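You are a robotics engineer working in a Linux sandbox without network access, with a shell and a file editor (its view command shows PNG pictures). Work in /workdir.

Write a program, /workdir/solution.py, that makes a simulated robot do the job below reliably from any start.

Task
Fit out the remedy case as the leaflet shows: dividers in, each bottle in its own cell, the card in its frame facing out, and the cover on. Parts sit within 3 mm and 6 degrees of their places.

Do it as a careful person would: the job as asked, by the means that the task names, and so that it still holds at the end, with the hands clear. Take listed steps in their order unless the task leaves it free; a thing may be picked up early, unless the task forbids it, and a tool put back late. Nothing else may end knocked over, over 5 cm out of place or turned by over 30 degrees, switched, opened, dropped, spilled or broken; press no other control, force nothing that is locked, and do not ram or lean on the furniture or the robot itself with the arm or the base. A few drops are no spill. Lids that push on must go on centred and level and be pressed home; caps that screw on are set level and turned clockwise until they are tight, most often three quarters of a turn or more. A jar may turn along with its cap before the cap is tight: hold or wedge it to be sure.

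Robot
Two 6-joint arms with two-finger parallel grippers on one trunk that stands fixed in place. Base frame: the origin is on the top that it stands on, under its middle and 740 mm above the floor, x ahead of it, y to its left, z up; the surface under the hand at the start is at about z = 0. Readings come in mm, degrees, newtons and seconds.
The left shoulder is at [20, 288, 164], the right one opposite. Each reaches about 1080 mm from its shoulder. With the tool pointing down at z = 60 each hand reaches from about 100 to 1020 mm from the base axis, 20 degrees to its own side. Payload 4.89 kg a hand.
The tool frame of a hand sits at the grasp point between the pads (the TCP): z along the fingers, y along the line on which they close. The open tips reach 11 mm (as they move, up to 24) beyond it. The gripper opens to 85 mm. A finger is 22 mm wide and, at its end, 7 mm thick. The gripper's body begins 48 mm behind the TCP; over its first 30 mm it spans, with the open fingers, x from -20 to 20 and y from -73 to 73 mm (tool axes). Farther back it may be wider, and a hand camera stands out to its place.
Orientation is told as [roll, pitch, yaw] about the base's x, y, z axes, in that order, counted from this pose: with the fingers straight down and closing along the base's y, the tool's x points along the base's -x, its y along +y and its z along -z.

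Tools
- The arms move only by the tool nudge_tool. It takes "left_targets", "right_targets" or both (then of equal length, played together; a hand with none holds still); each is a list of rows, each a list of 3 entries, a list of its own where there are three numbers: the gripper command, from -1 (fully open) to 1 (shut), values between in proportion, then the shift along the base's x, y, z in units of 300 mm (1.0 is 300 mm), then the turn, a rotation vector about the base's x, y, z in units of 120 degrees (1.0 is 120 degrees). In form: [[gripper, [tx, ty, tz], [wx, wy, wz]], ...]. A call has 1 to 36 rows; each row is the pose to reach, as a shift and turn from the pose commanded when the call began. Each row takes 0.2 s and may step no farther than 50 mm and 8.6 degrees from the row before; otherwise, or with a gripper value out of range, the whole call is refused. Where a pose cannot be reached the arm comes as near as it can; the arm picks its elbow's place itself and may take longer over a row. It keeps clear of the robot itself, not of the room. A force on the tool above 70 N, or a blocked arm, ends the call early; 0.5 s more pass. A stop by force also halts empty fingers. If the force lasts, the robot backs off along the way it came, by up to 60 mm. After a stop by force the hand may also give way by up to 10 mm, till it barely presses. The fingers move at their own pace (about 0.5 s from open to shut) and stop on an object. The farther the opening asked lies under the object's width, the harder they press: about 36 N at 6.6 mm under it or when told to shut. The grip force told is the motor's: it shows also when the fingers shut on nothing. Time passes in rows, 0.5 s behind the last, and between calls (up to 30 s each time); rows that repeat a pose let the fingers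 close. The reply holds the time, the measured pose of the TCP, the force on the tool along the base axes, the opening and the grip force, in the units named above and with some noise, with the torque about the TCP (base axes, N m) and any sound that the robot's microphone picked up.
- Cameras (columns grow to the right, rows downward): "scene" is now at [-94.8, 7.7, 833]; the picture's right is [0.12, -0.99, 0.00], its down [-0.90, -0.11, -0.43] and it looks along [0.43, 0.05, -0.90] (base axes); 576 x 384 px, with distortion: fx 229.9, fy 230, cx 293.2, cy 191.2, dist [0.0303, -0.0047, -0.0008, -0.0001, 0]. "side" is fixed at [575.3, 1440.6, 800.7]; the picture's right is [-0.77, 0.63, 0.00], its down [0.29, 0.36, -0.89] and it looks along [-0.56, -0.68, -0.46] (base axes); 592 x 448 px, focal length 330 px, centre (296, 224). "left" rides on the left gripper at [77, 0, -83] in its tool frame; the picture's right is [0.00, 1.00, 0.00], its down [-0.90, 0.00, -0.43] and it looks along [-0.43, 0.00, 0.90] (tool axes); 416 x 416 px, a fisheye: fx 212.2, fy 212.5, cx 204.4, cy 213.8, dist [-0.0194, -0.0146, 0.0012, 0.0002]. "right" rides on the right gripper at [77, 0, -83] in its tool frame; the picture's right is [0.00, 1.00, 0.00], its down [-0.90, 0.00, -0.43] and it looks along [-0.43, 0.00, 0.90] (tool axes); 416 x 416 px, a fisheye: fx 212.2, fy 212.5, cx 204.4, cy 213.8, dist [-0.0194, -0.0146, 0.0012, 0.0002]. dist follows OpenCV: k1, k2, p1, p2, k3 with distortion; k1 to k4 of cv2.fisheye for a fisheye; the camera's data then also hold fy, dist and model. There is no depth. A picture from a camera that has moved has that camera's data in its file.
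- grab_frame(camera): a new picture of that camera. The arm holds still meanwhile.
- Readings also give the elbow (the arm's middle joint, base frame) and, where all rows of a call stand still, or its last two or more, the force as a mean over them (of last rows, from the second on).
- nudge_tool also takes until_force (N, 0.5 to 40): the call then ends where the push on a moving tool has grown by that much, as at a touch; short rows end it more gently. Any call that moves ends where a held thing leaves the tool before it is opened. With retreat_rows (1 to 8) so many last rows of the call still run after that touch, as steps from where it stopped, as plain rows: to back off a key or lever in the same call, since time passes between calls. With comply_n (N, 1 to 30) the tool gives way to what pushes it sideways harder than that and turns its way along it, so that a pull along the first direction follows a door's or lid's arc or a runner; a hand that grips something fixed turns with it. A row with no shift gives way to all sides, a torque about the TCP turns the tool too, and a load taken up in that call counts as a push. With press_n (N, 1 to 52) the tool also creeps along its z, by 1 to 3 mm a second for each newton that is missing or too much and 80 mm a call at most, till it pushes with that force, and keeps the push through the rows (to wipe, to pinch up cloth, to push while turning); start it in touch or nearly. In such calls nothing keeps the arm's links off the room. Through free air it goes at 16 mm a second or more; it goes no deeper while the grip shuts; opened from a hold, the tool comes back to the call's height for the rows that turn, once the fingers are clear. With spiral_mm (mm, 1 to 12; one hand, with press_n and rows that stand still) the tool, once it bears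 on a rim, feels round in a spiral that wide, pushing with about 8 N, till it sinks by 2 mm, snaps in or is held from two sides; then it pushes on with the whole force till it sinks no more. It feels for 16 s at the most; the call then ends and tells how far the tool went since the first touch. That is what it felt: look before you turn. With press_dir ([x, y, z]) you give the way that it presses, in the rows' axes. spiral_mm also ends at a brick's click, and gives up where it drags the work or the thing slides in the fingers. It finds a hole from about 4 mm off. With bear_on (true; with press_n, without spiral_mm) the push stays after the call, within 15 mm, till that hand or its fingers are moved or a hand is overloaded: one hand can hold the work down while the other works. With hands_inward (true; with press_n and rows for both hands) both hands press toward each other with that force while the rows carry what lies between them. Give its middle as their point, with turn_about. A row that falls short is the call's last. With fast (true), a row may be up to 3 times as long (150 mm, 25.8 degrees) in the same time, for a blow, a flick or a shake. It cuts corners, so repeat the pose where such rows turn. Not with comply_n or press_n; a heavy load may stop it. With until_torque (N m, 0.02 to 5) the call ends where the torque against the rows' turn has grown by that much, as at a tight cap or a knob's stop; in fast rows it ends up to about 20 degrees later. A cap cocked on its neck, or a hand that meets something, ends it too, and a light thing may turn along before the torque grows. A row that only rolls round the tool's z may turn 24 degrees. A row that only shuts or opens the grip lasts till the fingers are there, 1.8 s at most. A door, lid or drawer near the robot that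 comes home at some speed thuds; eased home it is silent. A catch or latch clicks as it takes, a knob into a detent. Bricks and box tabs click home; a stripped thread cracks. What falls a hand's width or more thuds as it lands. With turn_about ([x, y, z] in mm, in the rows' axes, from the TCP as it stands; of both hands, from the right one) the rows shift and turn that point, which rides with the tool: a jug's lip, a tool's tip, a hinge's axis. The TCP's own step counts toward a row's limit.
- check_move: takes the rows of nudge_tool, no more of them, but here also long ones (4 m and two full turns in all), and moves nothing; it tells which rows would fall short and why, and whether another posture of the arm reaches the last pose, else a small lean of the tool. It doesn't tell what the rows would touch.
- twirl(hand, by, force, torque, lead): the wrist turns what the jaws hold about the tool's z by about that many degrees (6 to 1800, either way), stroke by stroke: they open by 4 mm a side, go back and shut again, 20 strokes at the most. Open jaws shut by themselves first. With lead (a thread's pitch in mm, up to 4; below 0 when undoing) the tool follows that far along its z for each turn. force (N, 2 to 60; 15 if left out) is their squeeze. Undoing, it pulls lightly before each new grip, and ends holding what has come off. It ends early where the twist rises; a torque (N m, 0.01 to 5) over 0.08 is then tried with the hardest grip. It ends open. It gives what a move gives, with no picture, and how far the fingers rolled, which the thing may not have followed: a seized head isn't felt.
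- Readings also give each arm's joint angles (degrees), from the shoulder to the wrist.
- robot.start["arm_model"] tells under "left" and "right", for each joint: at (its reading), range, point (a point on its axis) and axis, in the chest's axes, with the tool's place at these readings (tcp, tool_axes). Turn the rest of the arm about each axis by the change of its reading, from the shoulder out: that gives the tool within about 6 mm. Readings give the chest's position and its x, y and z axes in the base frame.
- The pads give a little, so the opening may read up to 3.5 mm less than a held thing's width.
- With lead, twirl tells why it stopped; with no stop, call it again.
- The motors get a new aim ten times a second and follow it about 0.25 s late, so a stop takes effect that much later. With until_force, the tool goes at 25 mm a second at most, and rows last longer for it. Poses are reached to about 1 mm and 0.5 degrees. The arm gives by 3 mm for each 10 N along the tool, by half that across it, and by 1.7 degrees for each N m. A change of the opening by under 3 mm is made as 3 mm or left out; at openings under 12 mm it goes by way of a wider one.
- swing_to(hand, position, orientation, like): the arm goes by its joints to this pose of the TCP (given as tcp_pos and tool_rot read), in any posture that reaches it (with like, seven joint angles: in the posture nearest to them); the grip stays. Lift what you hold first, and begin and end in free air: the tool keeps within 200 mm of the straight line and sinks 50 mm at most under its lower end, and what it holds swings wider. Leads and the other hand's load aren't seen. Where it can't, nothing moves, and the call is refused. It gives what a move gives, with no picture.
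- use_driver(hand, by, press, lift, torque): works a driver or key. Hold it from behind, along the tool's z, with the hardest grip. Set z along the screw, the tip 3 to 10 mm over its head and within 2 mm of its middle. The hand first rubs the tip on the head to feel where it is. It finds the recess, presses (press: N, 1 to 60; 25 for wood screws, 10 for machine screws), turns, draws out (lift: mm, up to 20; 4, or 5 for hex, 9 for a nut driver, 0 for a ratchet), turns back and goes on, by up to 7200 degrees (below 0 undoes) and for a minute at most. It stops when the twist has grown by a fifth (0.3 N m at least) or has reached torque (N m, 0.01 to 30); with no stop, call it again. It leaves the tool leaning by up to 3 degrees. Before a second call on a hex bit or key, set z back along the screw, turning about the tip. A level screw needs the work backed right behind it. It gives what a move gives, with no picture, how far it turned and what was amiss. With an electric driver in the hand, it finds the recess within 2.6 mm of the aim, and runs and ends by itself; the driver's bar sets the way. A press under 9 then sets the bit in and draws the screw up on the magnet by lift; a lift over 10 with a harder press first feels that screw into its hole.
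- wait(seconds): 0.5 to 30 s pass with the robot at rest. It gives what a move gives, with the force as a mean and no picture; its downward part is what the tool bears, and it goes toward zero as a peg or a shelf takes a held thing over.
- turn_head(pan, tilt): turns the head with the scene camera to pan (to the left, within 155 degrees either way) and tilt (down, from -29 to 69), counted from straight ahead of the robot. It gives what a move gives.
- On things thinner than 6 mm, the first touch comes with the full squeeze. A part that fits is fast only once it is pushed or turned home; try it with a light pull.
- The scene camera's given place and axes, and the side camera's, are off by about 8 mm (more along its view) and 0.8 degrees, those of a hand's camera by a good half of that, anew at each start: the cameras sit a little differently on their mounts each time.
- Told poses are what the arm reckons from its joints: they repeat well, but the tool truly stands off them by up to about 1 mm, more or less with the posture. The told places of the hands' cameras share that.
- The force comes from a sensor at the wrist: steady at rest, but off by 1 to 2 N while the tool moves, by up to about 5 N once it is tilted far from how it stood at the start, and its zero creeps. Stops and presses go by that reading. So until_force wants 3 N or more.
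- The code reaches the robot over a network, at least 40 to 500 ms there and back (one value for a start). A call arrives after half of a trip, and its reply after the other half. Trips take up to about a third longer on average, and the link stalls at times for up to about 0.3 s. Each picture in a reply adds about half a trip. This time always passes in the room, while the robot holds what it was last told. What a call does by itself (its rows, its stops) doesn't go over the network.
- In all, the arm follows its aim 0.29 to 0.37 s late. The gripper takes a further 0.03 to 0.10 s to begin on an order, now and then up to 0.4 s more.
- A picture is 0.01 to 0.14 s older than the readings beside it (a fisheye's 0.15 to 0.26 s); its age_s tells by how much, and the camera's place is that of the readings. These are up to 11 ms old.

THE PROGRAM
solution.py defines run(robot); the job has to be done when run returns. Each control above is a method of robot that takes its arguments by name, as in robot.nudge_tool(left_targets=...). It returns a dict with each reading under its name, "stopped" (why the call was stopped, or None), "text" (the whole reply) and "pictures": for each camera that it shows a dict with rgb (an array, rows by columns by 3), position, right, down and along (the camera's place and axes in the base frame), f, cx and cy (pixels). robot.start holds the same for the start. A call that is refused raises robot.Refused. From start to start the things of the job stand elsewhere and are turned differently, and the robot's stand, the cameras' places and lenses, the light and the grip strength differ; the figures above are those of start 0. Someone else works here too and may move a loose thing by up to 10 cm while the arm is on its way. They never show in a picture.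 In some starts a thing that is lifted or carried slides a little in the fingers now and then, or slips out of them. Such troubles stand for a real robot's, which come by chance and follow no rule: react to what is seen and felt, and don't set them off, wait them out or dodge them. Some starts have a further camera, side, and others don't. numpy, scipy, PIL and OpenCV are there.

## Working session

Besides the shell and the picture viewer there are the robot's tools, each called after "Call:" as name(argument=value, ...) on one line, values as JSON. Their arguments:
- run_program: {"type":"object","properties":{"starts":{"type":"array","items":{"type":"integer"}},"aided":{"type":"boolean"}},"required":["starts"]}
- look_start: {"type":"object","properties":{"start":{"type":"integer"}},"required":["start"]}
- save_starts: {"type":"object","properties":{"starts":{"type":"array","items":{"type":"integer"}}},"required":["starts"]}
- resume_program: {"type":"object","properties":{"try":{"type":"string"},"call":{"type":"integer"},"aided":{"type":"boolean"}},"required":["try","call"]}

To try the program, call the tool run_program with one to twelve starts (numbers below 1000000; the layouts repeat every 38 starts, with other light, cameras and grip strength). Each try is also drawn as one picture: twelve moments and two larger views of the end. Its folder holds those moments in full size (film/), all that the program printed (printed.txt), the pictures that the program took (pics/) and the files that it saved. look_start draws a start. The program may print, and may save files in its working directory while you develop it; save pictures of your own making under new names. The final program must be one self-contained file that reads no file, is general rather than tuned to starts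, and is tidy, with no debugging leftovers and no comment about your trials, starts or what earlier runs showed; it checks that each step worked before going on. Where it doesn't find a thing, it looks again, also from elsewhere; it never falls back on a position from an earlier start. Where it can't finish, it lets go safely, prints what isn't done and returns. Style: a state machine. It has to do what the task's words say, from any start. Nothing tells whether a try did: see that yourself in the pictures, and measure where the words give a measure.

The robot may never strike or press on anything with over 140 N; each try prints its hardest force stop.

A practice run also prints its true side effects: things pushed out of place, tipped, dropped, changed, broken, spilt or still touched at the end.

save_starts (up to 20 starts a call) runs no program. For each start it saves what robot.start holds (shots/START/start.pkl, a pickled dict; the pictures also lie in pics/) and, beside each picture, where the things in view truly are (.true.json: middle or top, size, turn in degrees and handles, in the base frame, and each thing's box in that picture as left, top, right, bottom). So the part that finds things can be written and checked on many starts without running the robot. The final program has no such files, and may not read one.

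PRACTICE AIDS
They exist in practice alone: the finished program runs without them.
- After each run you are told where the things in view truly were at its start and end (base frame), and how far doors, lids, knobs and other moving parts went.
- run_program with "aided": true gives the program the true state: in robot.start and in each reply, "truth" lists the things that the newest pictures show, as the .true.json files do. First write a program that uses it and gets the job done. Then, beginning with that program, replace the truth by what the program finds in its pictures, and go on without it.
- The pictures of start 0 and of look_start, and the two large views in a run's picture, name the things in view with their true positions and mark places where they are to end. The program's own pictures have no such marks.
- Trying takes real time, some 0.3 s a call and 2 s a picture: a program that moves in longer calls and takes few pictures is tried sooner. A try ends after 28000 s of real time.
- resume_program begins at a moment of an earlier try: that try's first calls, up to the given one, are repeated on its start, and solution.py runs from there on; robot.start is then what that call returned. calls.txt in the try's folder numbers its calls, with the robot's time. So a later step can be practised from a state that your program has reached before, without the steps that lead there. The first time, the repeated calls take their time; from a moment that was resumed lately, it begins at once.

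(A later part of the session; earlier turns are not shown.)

Call:
run_program(starts=[18,19,21,30,3,8,34,35,36,37,2,31], aided=true)

```text
start 18: the program ran to its end; ended at 862 s after 491 calls; force stops 0; side effects: none; picture: runs/021_start18/film.png
truly, at the start (base frame, mm): walnut remedy case middle [319.0, -16.0, 24.0], turned -88.0 degrees; long divider middle [356.0, 234.0, 22.0], turned -66.0 degrees; long divider middle [389.0, 249.0, 22.0], turned -66.0 degrees; short divider middle [257.0, 190.0, 22.0], turned -66.0 degrees; short divider middle [290.0, 205.0, 22.0], turned -66.0 degrees; short divider middle [323.0, 220.0, 22.0], turned -66.0 degrees; yarrow dropper bottle middle [151.0, 48.0, 52.0], turned 96.0 degrees; arnica dropper bottle middle [527.0, -286.0, 52.0], turned 17.0 degrees; valerian dropper bottle middle [391.0, -373.0, 52.0], turned -121.0 degrees; nettle dropper bottle middle [244.0, -154.0, 52.0], turned -63.0 degrees; sage spray bottle middle [183.0, -80.0, 47.0], turned -36.0 degrees; chamomile spray bottle middle [82.0, -230.0, 47.0], turned 176.0 degrees; hawthorn spray bottle middle [313.0, -164.0, 47.0], turned -116.0 degrees; juniper spray bottle middle [47.0, -142.0, 47.0], turned -110.0 degrees; skullcap pill bottle middle [507.0, -216.0, 35.0], turned 93.0 degrees; fennel pill bottle middle [334.0, -249.0, 35.0], turned 28.0 degrees
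truly, at the end (base frame, mm): walnut remedy case middle [325.0, -18.0, 24.0], turned -88.0 degrees; long divider middle [307.0, -18.0, 24.0], turned -88.0 degrees; long divider middle [351.0, -17.0, 24.0], turned -88.0 degrees; short divider middle [328.0, 27.0, 24.0], turned 2.0 degrees; short divider middle [330.0, -61.0, 24.0], turned 2.0 degrees; short divider middle [329.0, -18.0, 24.0], turned 2.0 degrees; yarrow dropper bottle middle [370.0, 51.0, 60.0], turned 112.0 degrees; arnica dropper bottle middle [372.0, 6.0, 60.0], turned 79.0 degrees; valerian dropper bottle middle [373.0, -38.0, 60.0], turned -43.0 degrees; nettle dropper bottle middle [374.0, -80.0, 60.0], turned -1.0 degrees; sage spray bottle middle [327.0, 49.0, 55.0], turned -78.0 degrees; chamomile spray bottle middle [327.0, 5.0, 55.0], turned -152.0 degrees; hawthorn spray bottle middle [329.0, -39.0, 55.0], turned -99.0 degrees; juniper spray bottle middle [330.0, -84.0, 55.0], turned -78.0 degrees; fennel pill bottle middle [284.0, 4.0, 43.0], turned 45.0 degrees; ginger pill bottle middle [285.0, -41.0, 43.0], turned -87.0 degrees
The case is fitted out.
calls 491 real 1545 cpu 71 tries 1111111121111111211

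start 19: the program ran to its end; ended at 1135 s after 563 calls; force stops 0; side effects: none; picture: runs/021_start19/film.png
truly, at the start (base frame, mm): walnut remedy case middle [277.0, 96.0, 24.0], turned -89.0 degrees; long divider middle [344.0, 368.0, 22.0], turned -71.0 degrees; long divider middle [378.0, 380.0, 22.0], turned -71.0 degrees; short divider middle [242.0, 332.0, 22.0], turned -71.0 degrees; short divider middle [276.0, 344.0, 22.0], turned -71.0 degrees; short divider middle [310.0, 356.0, 22.0], turned -71.0 degrees; yarrow dropper bottle middle [421.0, -79.0, 52.0], turned 99.0 degrees; arnica dropper bottle middle [276.0, -277.0, 52.0], turned 122.0 degrees; valerian dropper bottle middle [416.0, -165.0, 52.0], turned -81.0 degrees; nettle dropper bottle middle [143.0, 136.0, 52.0], turned -122.0 degrees; sage spray bottle middle [527.0, -85.0, 47.0], turned -74.0 degrees; hawthorn spray bottle middle [96.0, 29.0, 47.0], turned 165.0 degrees; juniper spray bottle middle [152.0, 47.0, 47.0], turned -90.0 degrees; skullcap pill bottle middle [495.0, -267.0, 35.0], turned -72.0 degrees; fennel pill bottle middle [344.0, -90.0, 35.0], turned -53.0 degrees; ginger pill bottle middle [399.0, -235.0, 35.0], turned 90.0 degrees
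truly, at the end (base frame, mm): walnut remedy case middle [283.0, 94.0, 24.0], turned -89.0 degrees; long divider middle [265.0, 93.0, 24.0], turned -89.0 degrees; long divider middle [309.0, 94.0, 24.0], turned -89.0 degrees; short divider middle [286.0, 138.0, 24.0], turned 1.0 degrees; short divider middle [288.0, 50.0, 24.0], turned 1.0 degrees; short divider middle [287.0, 94.0, 24.0], turned 1.0 degrees; yarrow dropper bottle middle [329.0, 160.0, 60.0], turned 115.0 degrees; arnica dropper bottle middle [330.0, 118.0, 60.0], turned 128.0 degrees; valerian dropper bottle middle [331.0, 72.0, 60.0], turned -45.0 degrees; nettle dropper bottle middle [332.0, 28.0, 60.0], turned -135.0 degrees; sage spray bottle middle [285.0, 159.0, 55.0], turned -88.0 degrees; chamomile spray bottle middle [286.0, 117.0, 55.0], turned 92.0 degrees; hawthorn spray bottle middle [287.0, 71.0, 55.0], turned -89.0 degrees; juniper spray bottle middle [288.0, 29.0, 55.0], turned -74.0 degrees; skullcap pill bottle middle [241.0, 157.0, 43.0], turned -71.0 degrees; fennel pill bottle middle [243.0, 113.0, 43.0], turned -37.0 degrees
The case is fitted out.
calls 563 real 1908 cpu 82 tries 1111121311121111211

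start 21: the program ran to its end; ended at 904 s after 485 calls; force stops 1, the hardest at 70 N; side effects: none; picture: runs/021_start21/film.png
truly, at the start (base frame, mm): walnut remedy case middle [291.0, 25.0, 24.0], turned -93.0 degrees; long divider middle [329.0, 288.0, 22.0], turned -107.0 degrees; long divider middle [363.0, 278.0, 22.0], turned -107.0 degrees; short divider middle [225.0, 319.0, 22.0], turned -107.0 degrees; short divider middle [260.0, 309.0, 22.0], turned -107.0 degrees; short divider middle [294.0, 298.0, 22.0], turned -107.0 degrees; yarrow dropper bottle middle [186.0, -118.0, 52.0], turned -173.0 degrees; arnica dropper bottle middle [370.0, -246.0, 52.0], turned -169.0 degrees; valerian dropper bottle middle [493.0, -250.0, 52.0], turned 171.0 degrees; nettle dropper bottle middle [280.0, -134.0, 52.0], turned -78.0 degrees; sage spray bottle middle [357.0, -359.0, 47.0], turned 156.0 degrees; chamomile spray bottle middle [453.0, 223.0, 47.0], turned 29.0 degrees; hawthorn spray bottle middle [125.0, -127.0, 47.0], turned 25.0 degrees; juniper spray bottle middle [249.0, -232.0, 47.0], turned 80.0 degrees; skullcap pill bottle middle [436.0, -148.0, 35.0], turned 154.0 degrees; fennel pill bottle middle [250.0, 185.0, 35.0], turned -57.0 degrees
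truly, at the end (base frame, mm): walnut remedy case middle [285.0, 29.0, 24.0], turned -92.0 degrees; long divider middle [267.0, 30.0, 24.0], turned 88.0 degrees; long divider middle [310.0, 28.0, 24.0], turned 88.0 degrees; short divider middle [290.0, 73.0, 24.0], turned 178.0 degrees; short divider middle [287.0, -15.0, 24.0], turned 178.0 degrees; short divider middle [288.0, 29.0, 24.0], turned 178.0 degrees; yarrow dropper bottle middle [334.0, 93.0, 60.0], turned -176.0 degrees; arnica dropper bottle middle [333.0, 49.0, 60.0], turned -111.0 degrees; valerian dropper bottle middle [331.0, 5.0, 60.0], turned -131.0 degrees; nettle dropper bottle middle [329.0, -40.0, 60.0], turned -50.0 degrees; sage spray bottle middle [290.0, 95.0, 55.0], turned 169.0 degrees; chamomile spray bottle middle [289.0, 51.0, 55.0], turned 27.0 degrees; hawthorn spray bottle middle [287.0, 7.0, 55.0], turned 23.0 degrees; juniper spray bottle middle [286.0, -38.0, 55.0], turned 107.0 degrees; skullcap pill bottle middle [247.0, 96.0, 43.0], turned 137.0 degrees; fennel pill bottle middle [244.0, 51.0, 43.0], turned -74.0 degrees
The case is fitted out.
calls 485 real 1572 cpu 70 tries 1111111111111111111

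start 30: the program ran to its end; ended at 840 s after 476 calls; force stops 0; side effects: none; picture: runs/021_start30/film.png
truly, at the start (base frame, mm): walnut remedy case middle [277.0, 165.0, 24.0], turned -177.0 degrees; long divider middle [373.0, 371.0, 22.0], turned -122.0 degrees; long divider middle [403.0, 352.0, 22.0], turned -122.0 degrees; short divider middle [281.0, 427.0, 22.0], turned -122.0 degrees; short divider middle [311.0, 409.0, 22.0], turned -122.0 degrees; short divider middle [342.0, 390.0, 22.0], turned -122.0 degrees; yarrow dropper bottle middle [462.0, 0.0, 52.0], turned 86.0 degrees; arnica dropper bottle middle [314.0, 32.0, 52.0], turned 50.0 degrees; valerian dropper bottle middle [280.0, -116.0, 52.0], turned 22.0 degrees; nettle dropper bottle middle [133.0, -152.0, 52.0], turned -170.0 degrees; sage spray bottle middle [72.0, 91.0, 47.0], turned 52.0 degrees; chamomile spray bottle middle [550.0, -160.0, 47.0], turned -16.0 degrees; hawthorn spray bottle middle [271.0, -230.0, 47.0], turned -92.0 degrees; juniper spray bottle middle [344.0, -191.0, 47.0], turned 53.0 degrees; skullcap pill bottle middle [276.0, -37.0, 35.0], turned 41.0 degrees; fennel pill bottle middle [347.0, -124.0, 35.0], turned -57.0 degrees
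truly, at the end (base frame, mm): walnut remedy case middle [274.0, 165.0, 24.0], turned -177.0 degrees; long divider middle [273.0, 183.0, 24.0], turned -177.0 degrees; long divider middle [276.0, 139.0, 24.0], turned -177.0 degrees; short divider middle [318.0, 163.0, 24.0], turned -87.0 degrees; short divider middle [231.0, 159.0, 24.0], turned 93.0 degrees; short divider middle [275.0, 161.0, 24.0], turned -87.0 degrees; arnica dropper bottle middle [298.0, 118.0, 60.0], turned 69.0 degrees; valerian dropper bottle middle [255.0, 116.0, 60.0], turned 55.0 degrees; chamomile spray bottle middle [297.0, 162.0, 55.0], turned -17.0 degrees; hawthorn spray bottle middle [252.0, 161.0, 55.0], turned -74.0 degrees; juniper spray bottle middle [208.0, 158.0, 55.0], turned 71.0 degrees; skullcap pill bottle middle [338.0, 209.0, 43.0], turned -5.0 degrees; fennel pill bottle middle [293.0, 206.0, 43.0], turned -54.0 degrees; cayenne pill bottle middle [206.0, 202.0, 43.0], turned -20.0 degrees; first aid card middle [271.0, 239.0, 35.0], turned -177.0 degrees; walnut case cover middle [275.0, 160.0, 92.0], turned 3.0 degrees
The case is fitted out.
calls 476 real 1453 cpu 71 tries 1111111111111111211

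start 3: the program ran to its end; ended at 975 s after 560 calls; force stops 0; side effects: none; picture: runs/021_start3/film.png
truly, at the start (base frame, mm): walnut remedy case middle [191.0, 196.0, 24.0], turned -179.0 degrees; long divider middle [356.0, 410.0, 22.0], turned -93.0 degrees; long divider middle [392.0, 408.0, 22.0], turned -93.0 degrees; short divider middle [248.0, 416.0, 22.0], turned -93.0 degrees; short divider middle [284.0, 414.0, 22.0], turned -93.0 degrees; short divider middle [320.0, 412.0, 22.0], turned -93.0 degrees; yarrow dropper bottle middle [390.0, 43.0, 52.0], turned -15.0 degrees; arnica dropper bottle middle [322.0, -242.0, 52.0], turned -112.0 degrees; valerian dropper bottle middle [96.0, -134.0, 52.0], turned 21.0 degrees; nettle dropper bottle middle [462.0, -143.0, 52.0], turned 25.0 degrees; sage spray bottle middle [125.0, 44.0, 47.0], turned -117.0 degrees; chamomile spray bottle middle [314.0, 64.0, 47.0], turned 103.0 degrees; hawthorn spray bottle middle [328.0, -146.0, 47.0], turned -6.0 degrees; juniper spray bottle middle [477.0, 4.0, 47.0], turned -45.0 degrees; skullcap pill bottle middle [460.0, -76.0, 35.0], turned 125.0 degrees; fennel pill bottle middle [323.0, -40.0, 35.0], turned -127.0 degrees
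truly, at the end (base frame, mm): walnut remedy case middle [189.0, 195.0, 24.0], turned -180.0 degrees; long divider middle [189.0, 213.0, 24.0], turned -180.0 degrees; long divider middle [189.0, 169.0, 24.0], turned -180.0 degrees; short divider middle [233.0, 192.0, 24.0], turned -89.0 degrees; short divider middle [145.0, 191.0, 24.0], turned 91.0 degrees; short divider middle [189.0, 191.0, 24.0], turned 90.0 degrees; yarrow dropper bottle middle [255.0, 146.0, 60.0], turned 0.0 degrees; arnica dropper bottle middle [210.0, 148.0, 60.0], turned -97.0 degrees; valerian dropper bottle middle [166.0, 146.0, 60.0], turned -9.0 degrees; nettle dropper bottle middle [123.0, 147.0, 60.0], turned 44.0 degrees; sage spray bottle middle [255.0, 191.0, 55.0], turned -116.0 degrees; chamomile spray bottle middle [211.0, 191.0, 55.0], turned 103.0 degrees; hawthorn spray bottle middle [166.0, 193.0, 55.0], turned -85.0 degrees; juniper spray bottle middle [123.0, 190.0, 55.0], turned -30.0 degrees; skullcap pill bottle middle [484.0, -126.0, 18.0], turned -153.0 degrees; fennel pill bottle middle [323.0, -40.0, 35.0], turned -127.0 degrees
Not done: blue pill bottle, green pill bottle, yellow pill bottle, red pill bottle, card, cover
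calls 560 real 1660 cpu 82 tries 1111111111111900000

start 8: the program ran to its end; ended at 886 s after 451 calls; force stops 0; side effects: none; picture: runs/021_start8/film.png
truly, at the start (base frame, mm): walnut remedy case middle [315.0, 63.0, 24.0], turned -89.0 degrees; long divider middle [293.0, 308.0, 22.0], turned -61.0 degrees; long divider middle [325.0, 326.0, 22.0], turned -61.0 degrees; short divider middle [199.0, 256.0, 22.0], turned -61.0 degrees; short divider middle [230.0, 273.0, 22.0], turned -61.0 degrees; short divider middle [262.0, 291.0, 22.0], turned -61.0 degrees; yarrow dropper bottle middle [125.0, -109.0, 52.0], turned 25.0 degrees; arnica dropper bottle middle [142.0, 85.0, 52.0], turned -1.0 degrees; valerian dropper bottle middle [207.0, -317.0, 52.0], turned 84.0 degrees; nettle dropper bottle middle [616.0, -209.0, 52.0], turned 90.0 degrees; sage spray bottle middle [294.0, -150.0, 47.0], turned 158.0 degrees; chamomile spray bottle middle [503.0, 271.0, 47.0], turned -57.0 degrees; hawthorn spray bottle middle [579.0, -283.0, 47.0], turned 164.0 degrees; juniper spray bottle middle [315.0, -246.0, 47.0], turned -131.0 degrees; skullcap pill bottle middle [410.0, -367.0, 35.0], turned 114.0 degrees; fennel pill bottle middle [240.0, -92.0, 35.0], turned -180.0 degrees
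truly, at the end (base frame, mm): walnut remedy case middle [321.0, 57.0, 24.0], turned -89.0 degrees; long divider middle [303.0, 57.0, 24.0], turned -89.0 degrees; long divider middle [347.0, 58.0, 24.0], turned -89.0 degrees; short divider middle [324.0, 101.0, 24.0], turned 1.0 degrees; short divider middle [326.0, 13.0, 24.0], turned 1.0 degrees; short divider middle [325.0, 57.0, 24.0], turned 1.0 degrees; yarrow dropper bottle middle [368.0, 124.0, 60.0], turned 71.0 degrees; arnica dropper bottle middle [368.0, 81.0, 60.0], turned 0.0 degrees; valerian dropper bottle middle [370.0, 36.0, 60.0], turned 99.0 degrees; nettle dropper bottle middle [369.0, -9.0, 60.0], turned 136.0 degrees; sage spray bottle middle [324.0, 123.0, 55.0], turned 130.0 degrees; chamomile spray bottle middle [325.0, 79.0, 55.0], turned -101.0 degrees; hawthorn spray bottle middle [325.0, 36.0, 55.0], turned 120.0 degrees; juniper spray bottle middle [326.0, -8.0, 55.0], turned -100.0 degrees; skullcap pill bottle middle [280.0, 123.0, 43.0], turned 130.0 degrees; fennel pill bottle middle [280.0, 78.0, 43.0], turned -179.0 degrees
The case is fitted out.
calls 451 real 1493 cpu 64 tries 1111111111111111111

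start 34: the program ran to its end; ended at 526 s after 305 calls; force stops 0; side effects: none; picture: runs/021_start34/film.png
truly, at the start (base frame, mm): walnut remedy case middle [270.0, 29.0, 24.0], turned 84.0 degrees; long divider middle [291.0, 318.0, 22.0], turned -68.0 degrees; long divider middle [325.0, 331.0, 22.0], turned -68.0 degrees; short divider middle [191.0, 277.0, 22.0], turned -68.0 degrees; short divider middle [225.0, 290.0, 22.0], turned -68.0 degrees; short divider middle [258.0, 304.0, 22.0], turned -68.0 degrees; yarrow dropper bottle middle [413.0, -155.0, 52.0], turned 21.0 degrees; arnica dropper bottle middle [137.0, -48.0, 52.0], turned 163.0 degrees; valerian dropper bottle middle [221.0, -352.0, 52.0], turned -147.0 degrees; nettle dropper bottle middle [371.0, -356.0, 52.0], turned -90.0 degrees; sage spray bottle middle [473.0, -182.0, 47.0], turned 126.0 degrees; chamomile spray bottle middle [487.0, -289.0, 47.0], turned 77.0 degrees; hawthorn spray bottle middle [421.0, -288.0, 47.0], turned 179.0 degrees; juniper spray bottle middle [512.0, -121.0, 47.0], turned 86.0 degrees; skullcap pill bottle middle [105.0, 72.0, 35.0], turned 146.0 degrees; fennel pill bottle middle [343.0, -243.0, 35.0], turned 109.0 degrees
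truly, at the end (base frame, mm): walnut remedy case middle [270.0, 24.0, 24.0], turned 84.0 degrees; long divider middle [288.0, 22.0, 24.0], turned -96.0 degrees; long divider middle [244.0, 27.0, 24.0], turned -96.0 degrees; short divider middle [192.0, 277.0, 22.0], turned -68.0 degrees; short divider middle [225.0, 290.0, 22.0], turned -68.0 degrees; short divider middle [260.0, 305.0, 22.0], turned -68.0 degrees; yarrow dropper bottle middle [413.0, -155.0, 52.0], turned 21.0 degrees; arnica dropper bottle middle [137.0, -48.0, 52.0], turned 163.0 degrees; valerian dropper bottle middle [221.0, -352.0, 52.0], turned -147.0 degrees; nettle dropper bottle middle [371.0, -356.0, 52.0], turned -90.0 degrees; sage spray bottle middle [473.0, -182.0, 47.0], turned 126.0 degrees; chamomile spray bottle middle [487.0, -289.0, 47.0], turned 77.0 degrees; hawthorn spray bottle middle [421.0, -288.0, 47.0], turned 179.0 degrees; juniper spray bottle middle [512.0, -121.0, 47.0], turned 86.0 degrees; skullcap pill bottle middle [105.0, 72.0, 35.0], turned 146.0 degrees; fennel pill bottle middle [343.0, -243.0, 35.0], turned 109.0 degrees
Not done: short divider 1, short divider 2, short divider 3, red dropper bottle, yellow dropper bottle, blue dropper bottle, green dropper bottle, green spray bottle, yellow spray bottle, red spray bottle, blue spray bottle, blue pill bottle, green pill bottle, yellow pill bottle, red pill bottle, card, cover
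calls 305 real 858 cpu 48 tries 1190000000000000000

start 35: the program ran to its end; ended at 994 s after 446 calls; force stops 0; side effects: none; picture: runs/021_start35/film.png
truly, at the start (base frame, mm): walnut remedy case middle [216.0, 25.0, 24.0], turned -23.0 degrees; long divider middle [412.0, 308.0, 22.0], turned -51.0 degrees; long divider middle [440.0, 331.0, 22.0], turned -51.0 degrees; short divider middle [328.0, 240.0, 22.0], turned -51.0 degrees; short divider middle [356.0, 263.0, 22.0], turned -51.0 degrees; short divider middle [384.0, 285.0, 22.0], turned -51.0 degrees; yarrow dropper bottle middle [358.0, -272.0, 52.0], turned 112.0 degrees; arnica dropper bottle middle [34.0, -85.0, 52.0], turned -138.0 degrees; valerian dropper bottle middle [207.0, -172.0, 52.0], turned 61.0 degrees; nettle dropper bottle middle [431.0, -108.0, 52.0], turned -62.0 degrees; sage spray bottle middle [140.0, -145.0, 47.0], turned -155.0 degrees; chamomile spray bottle middle [487.0, -229.0, 47.0], turned -153.0 degrees; hawthorn spray bottle middle [216.0, -281.0, 47.0], turned 78.0 degrees; juniper spray bottle middle [501.0, -296.0, 47.0], turned 166.0 degrees; skullcap pill bottle middle [552.0, -128.0, 35.0], turned -20.0 degrees; fennel pill bottle middle [278.0, -339.0, 35.0], turned 177.0 degrees
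truly, at the end (base frame, mm): walnut remedy case middle [217.0, 15.0, 24.0], turned -23.0 degrees; long divider middle [210.0, -1.0, 24.0], turned -23.0 degrees; long divider middle [227.0, 39.0, 24.0], turned -23.0 degrees; short divider middle [179.0, 36.0, 24.0], turned -113.0 degrees; short divider middle [259.0, 1.0, 24.0], turned -113.0 degrees; short divider middle [218.0, 19.0, 24.0], turned -113.0 degrees; yarrow dropper bottle middle [175.0, 85.0, 60.0], turned 119.0 degrees; arnica dropper bottle middle [215.0, 68.0, 60.0], turned -86.0 degrees; valerian dropper bottle middle [256.0, 50.0, 60.0], turned 75.0 degrees; nettle dropper bottle middle [296.0, 33.0, 60.0], turned -55.0 degrees; sage spray bottle middle [157.0, 44.0, 55.0], turned 167.0 degrees; chamomile spray bottle middle [197.0, 28.0, 55.0], turned -176.0 degrees; hawthorn spray bottle middle [239.0, 11.0, 55.0], turned 70.0 degrees; juniper spray bottle middle [279.0, -7.0, 55.0], turned -172.0 degrees; fennel pill bottle middle [181.0, -13.0, 43.0], turned -56.0 degrees; ginger pill bottle middle [220.0, -31.0, 43.0], turned -111.0 degrees
The case is fitted out.
calls 446 real 1762 cpu 67 tries 1111111111111111111

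start 36: the program ran to its end; ended at 1014 s after 627 calls; force stops 0; side effects: none; picture: runs/021_start36/film.png
truly, at the start (base frame, mm): walnut remedy case middle [218.0, -63.0, 24.0], turned -94.0 degrees; long divider middle [178.0, 175.0, 22.0], turned -93.0 degrees; long divider middle [213.0, 173.0, 22.0], turned -93.0 degrees; short divider middle [70.0, 182.0, 22.0], turned -93.0 degrees; short divider middle [106.0, 180.0, 22.0], turned -93.0 degrees; short divider middle [142.0, 178.0, 22.0], turned -93.0 degrees; yarrow dropper bottle middle [16.0, -221.0, 52.0], turned -72.0 degrees; arnica dropper bottle middle [221.0, -266.0, 52.0], turned 53.0 degrees; valerian dropper bottle middle [93.0, -16.0, 52.0], turned 151.0 degrees; nettle dropper bottle middle [150.0, -311.0, 52.0], turned 38.0 degrees; sage spray bottle middle [54.0, -84.0, 47.0], turned -79.0 degrees; chamomile spray bottle middle [124.0, -212.0, 47.0], turned 29.0 degrees; hawthorn spray bottle middle [285.0, -220.0, 47.0], turned -95.0 degrees; juniper spray bottle middle [429.0, -191.0, 47.0], turned -89.0 degrees; skullcap pill bottle middle [402.0, -353.0, 35.0], turned 89.0 degrees; fennel pill bottle middle [287.0, -470.0, 35.0], turned 5.0 degrees
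truly, at the end (base frame, mm): walnut remedy case middle [225.0, -67.0, 24.0], turned -94.0 degrees; long divider middle [207.0, -66.0, 24.0], turned -94.0 degrees; long divider middle [251.0, -69.0, 24.0], turned -94.0 degrees; short divider middle [233.0, -23.0, 24.0], turned -4.0 degrees; short divider middle [226.0, -111.0, 24.0], turned -5.0 degrees; short divider middle [229.0, -67.0, 24.0], turned -4.0 degrees; yarrow dropper bottle middle [277.0, -5.0, 60.0], turned -91.0 degrees; arnica dropper bottle middle [274.0, -49.0, 60.0], turned 124.0 degrees; valerian dropper bottle middle [270.0, -93.0, 60.0], turned -108.0 degrees; nettle dropper bottle middle [267.0, -136.0, 60.0], turned 94.0 degrees; sage spray bottle middle [234.0, -3.0, 55.0], turned -173.0 degrees; chamomile spray bottle middle [230.0, -46.0, 55.0], turned 130.0 degrees; hawthorn spray bottle middle [227.0, -90.0, 55.0], turned -69.0 degrees; juniper spray bottle middle [224.0, -134.0, 55.0], turned -108.0 degrees; skullcap pill bottle middle [191.0, 1.0, 43.0], turned 100.0 degrees; fennel pill bottle middle [186.0, -43.0, 43.0], turned 84.0 degrees
The case is fitted out.
calls 627 real 1969 cpu 87 tries 1111211111111131211

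start 37: the program ran to its end; ended at 925 s after 543 calls; force stops 0; side effects: none; picture: runs/021_start37/film.png
truly, at the start (base frame, mm): walnut remedy case middle [300.0, -3.0, 24.0], turned -94.0 degrees; long divider middle [358.0, 230.0, 22.0], turned -63.0 degrees; long divider middle [390.0, 246.0, 22.0], turned -63.0 degrees; short divider middle [262.0, 180.0, 22.0], turned -63.0 degrees; short divider middle [294.0, 197.0, 22.0], turned -63.0 degrees; short divider middle [326.0, 213.0, 22.0], turned -63.0 degrees; yarrow dropper bottle middle [151.0, 29.0, 52.0], turned -71.0 degrees; arnica dropper bottle middle [92.0, -10.0, 52.0], turned 85.0 degrees; valerian dropper bottle middle [53.0, -222.0, 52.0], turned -176.0 degrees; nettle dropper bottle middle [184.0, -220.0, 52.0], turned 137.0 degrees; sage spray bottle middle [193.0, -334.0, 47.0], turned 25.0 degrees; chamomile spray bottle middle [435.0, -296.0, 47.0], turned -161.0 degrees; hawthorn spray bottle middle [415.0, -223.0, 47.0], turned 75.0 degrees; juniper spray bottle middle [298.0, -359.0, 47.0], turned 39.0 degrees; skullcap pill bottle middle [370.0, -361.0, 35.0], turned -175.0 degrees; fennel pill bottle middle [503.0, -189.0, 35.0], turned -90.0 degrees
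truly, at the end (base frame, mm): walnut remedy case middle [306.0, -9.0, 24.0], turned -94.0 degrees; long divider middle [288.0, -8.0, 24.0], turned -94.0 degrees; long divider middle [332.0, -10.0, 24.0], turned -94.0 degrees; short divider middle [313.0, 35.0, 24.0], turned -4.0 degrees; short divider middle [307.0, -53.0, 24.0], turned -4.0 degrees; short divider middle [310.0, -9.0, 24.0], turned -4.0 degrees; yarrow dropper bottle middle [357.0, 53.0, 60.0], turned -45.0 degrees; arnica dropper bottle middle [355.0, 10.0, 60.0], turned 52.0 degrees; valerian dropper bottle middle [352.0, -33.0, 60.0], turned 180.0 degrees; nettle dropper bottle middle [350.0, -78.0, 60.0], turned 163.0 degrees; sage spray bottle middle [316.0, 56.0, 55.0], turned 159.0 degrees; hawthorn spray bottle middle [309.0, -32.0, 55.0], turned 106.0 degrees; juniper spray bottle middle [306.0, -75.0, 55.0], turned 95.0 degrees; skullcap pill bottle middle [270.0, 60.0, 43.0], turned -164.0 degrees; first aid card middle [232.0, -4.0, 35.0], turned -94.0 degrees; walnut case cover middle [310.0, -9.0, 92.0], turned -94.0 degrees
The case is fitted out.
calls 543 real 1673 cpu 85 tries 1111111211111111111

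start 2: the program ran to its end; ended at 1836 s after 923 calls; force stops 0; side effects: none; picture: runs/021_start2/film.png
truly, at the start (base frame, mm): walnut remedy case middle [310.0, 159.0, 24.0], turned -87.0 degrees; long divider middle [317.0, 377.0, 22.0], turned -75.0 degrees; long divider middle [352.0, 386.0, 22.0], turned -75.0 degrees; short divider middle [213.0, 349.0, 22.0], turned -75.0 degrees; short divider middle [248.0, 359.0, 22.0], turned -75.0 degrees; short divider middle [282.0, 368.0, 22.0], turned -75.0 degrees; yarrow dropper bottle middle [121.0, -242.0, 52.0], turned -17.0 degrees; arnica dropper bottle middle [332.0, 4.0, 52.0], turned -177.0 degrees; valerian dropper bottle middle [407.0, -227.0, 52.0], turned -176.0 degrees; nettle dropper bottle middle [477.0, -197.0, 52.0], turned -34.0 degrees; sage spray bottle middle [366.0, -67.0, 47.0], turned -168.0 degrees; chamomile spray bottle middle [295.0, -123.0, 47.0], turned 154.0 degrees; hawthorn spray bottle middle [226.0, -22.0, 47.0], turned -7.0 degrees; juniper spray bottle middle [223.0, -133.0, 47.0], turned 120.0 degrees; skullcap pill bottle middle [139.0, -137.0, 35.0], turned -17.0 degrees; fennel pill bottle middle [165.0, 203.0, 35.0], turned -173.0 degrees
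truly, at the end (base frame, mm): walnut remedy case middle [315.0, 157.0, 24.0], turned -88.0 degrees; long divider middle [296.0, 156.0, 24.0], turned 92.0 degrees; long divider middle [340.0, 158.0, 24.0], turned -88.0 degrees; short divider middle [316.0, 201.0, 24.0], turned 2.0 degrees; short divider middle [320.0, 113.0, 24.0], turned 2.0 degrees; short divider middle [319.0, 156.0, 24.0], turned 2.0 degrees; yarrow dropper bottle middle [360.0, 223.0, 60.0], turned 39.0 degrees; arnica dropper bottle middle [361.0, 180.0, 60.0], turned -161.0 degrees; valerian dropper bottle middle [363.0, 136.0, 60.0], turned -129.0 degrees; nettle dropper bottle middle [365.0, 93.0, 60.0], turned 14.0 degrees; sage spray bottle middle [316.0, 223.0, 55.0], turned 165.0 degrees; chamomile spray bottle middle [317.0, 179.0, 55.0], turned 172.0 degrees; hawthorn spray bottle middle [319.0, 133.0, 55.0], turned -4.0 degrees; juniper spray bottle middle [321.0, 91.0, 55.0], turned 138.0 degrees; skullcap pill bottle middle [271.0, 222.0, 43.0], turned -60.0 degrees; fennel pill bottle middle [273.0, 177.0, 43.0], turned 159.0 degrees
Not done: card, cover
calls 923 real 3466 cpu 95 tries 1111113111111111190

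start 31: the program ran to its end; ended at 39 s after 30 calls; force stops 0; side effects: none; picture: runs/021_start31/film.png
truly, at the start (base frame, mm): walnut remedy case middle [207.0, 78.0, 24.0], turned 85.0 degrees; long divider middle [296.0, 364.0, 22.0], turned -68.0 degrees; long divider middle [330.0, 377.0, 22.0], turned -68.0 degrees; short divider middle [196.0, 324.0, 22.0], turned -68.0 degrees; short divider middle [229.0, 338.0, 22.0], turned -68.0 degrees; short divider middle [263.0, 351.0, 22.0], turned -68.0 degrees; yarrow dropper bottle middle [326.0, -167.0, 52.0], turned -82.0 degrees; arnica dropper bottle middle [-17.0, 105.0, 52.0], turned -97.0 degrees; valerian dropper bottle middle [185.0, -262.0, 52.0], turned -161.0 degrees; nettle dropper bottle middle [381.0, -241.0, 52.0], turned -89.0 degrees; sage spray bottle middle [272.0, -69.0, 47.0], turned 64.0 degrees; chamomile spray bottle middle [58.0, -136.0, 47.0], turned 32.0 degrees; hawthorn spray bottle middle [5.0, -208.0, 47.0], turned -5.0 degrees; juniper spray bottle middle [316.0, -294.0, 47.0], turned 70.0 degrees; skullcap pill bottle middle [131.0, -86.0, 35.0], turned 111.0 degrees; fennel pill bottle middle [166.0, -168.0, 35.0], turned -44.0 degrees
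truly, at the end (base frame, mm): walnut remedy case middle [207.0, 78.0, 24.0], turned 85.0 degrees; long divider middle [296.0, 364.0, 22.0], turned -68.0 degrees; long divider middle [330.0, 377.0, 22.0], turned -68.0 degrees; short divider middle [196.0, 324.0, 22.0], turned -68.0 degrees; short divider middle [229.0, 338.0, 22.0], turned -68.0 degrees; short divider middle [263.0, 351.0, 22.0], turned -68.0 degrees; yarrow dropper bottle middle [326.0, -167.0, 52.0], turned -82.0 degrees; arnica dropper bottle middle [-17.0, 105.0, 52.0], turned -97.0 degrees; valerian dropper bottle middle [185.0, -262.0, 52.0], turned -161.0 degrees; nettle dropper bottle middle [381.0, -241.0, 52.0], turned -89.0 degrees; sage spray bottle middle [272.0, -69.0, 47.0], turned 64.0 degrees; chamomile spray bottle middle [58.0, -136.0, 47.0], turned 32.0 degrees; hawthorn spray bottle middle [5.0, -208.0, 47.0], turned -5.0 degrees; juniper spray bottle middle [316.0, -294.0, 47.0], turned 70.0 degrees; skullcap pill bottle middle [131.0, -86.0, 35.0], turned 111.0 degrees; fennel pill bottle middle [166.0, -168.0, 35.0], turned -44.0 degrees
Not done: long divider 1, long divider 2, short divider 1, short divider 2, short divider 3, red dropper bottle, yellow dropper bottle, blue dropper bottle, green dropper bottle, green spray bottle, yellow spray bottle, red spray bottle, blue spray bottle, blue pill bottle, green pill bottle, yellow pill bottle, red pill bottle, card, cover
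calls 30 real 74 cpu 8 tries 0000000000000000000
```

```bash
cd /workdir; ls; wc -l src/*; ls runs | tail -30
```

```text
dev
pics
runs
shots
solution.py
src
start0
v
  192 src/a_head.py
  136 src/b_parts.py
   41 src/c_gripper.py
  358 src/d_vision.py
  135 src/e_arm.py
  168 src/f_scene.py
  549 src/g_job.py
 1579 total
019_start13
019_start3
019_start4
019_start6
019_start7
019_start9
020_start15
020_start17
020_start18
020_start19
020_start21
020_start25
020_start26
020_start27
020_start28
020_start29
020_start30
020_start32
021_start18
021_start19
021_start2
021_start21
021_start3
021_start30
021_start31
021_start34
021_start35
021_start36
021_start37
021_start8
```

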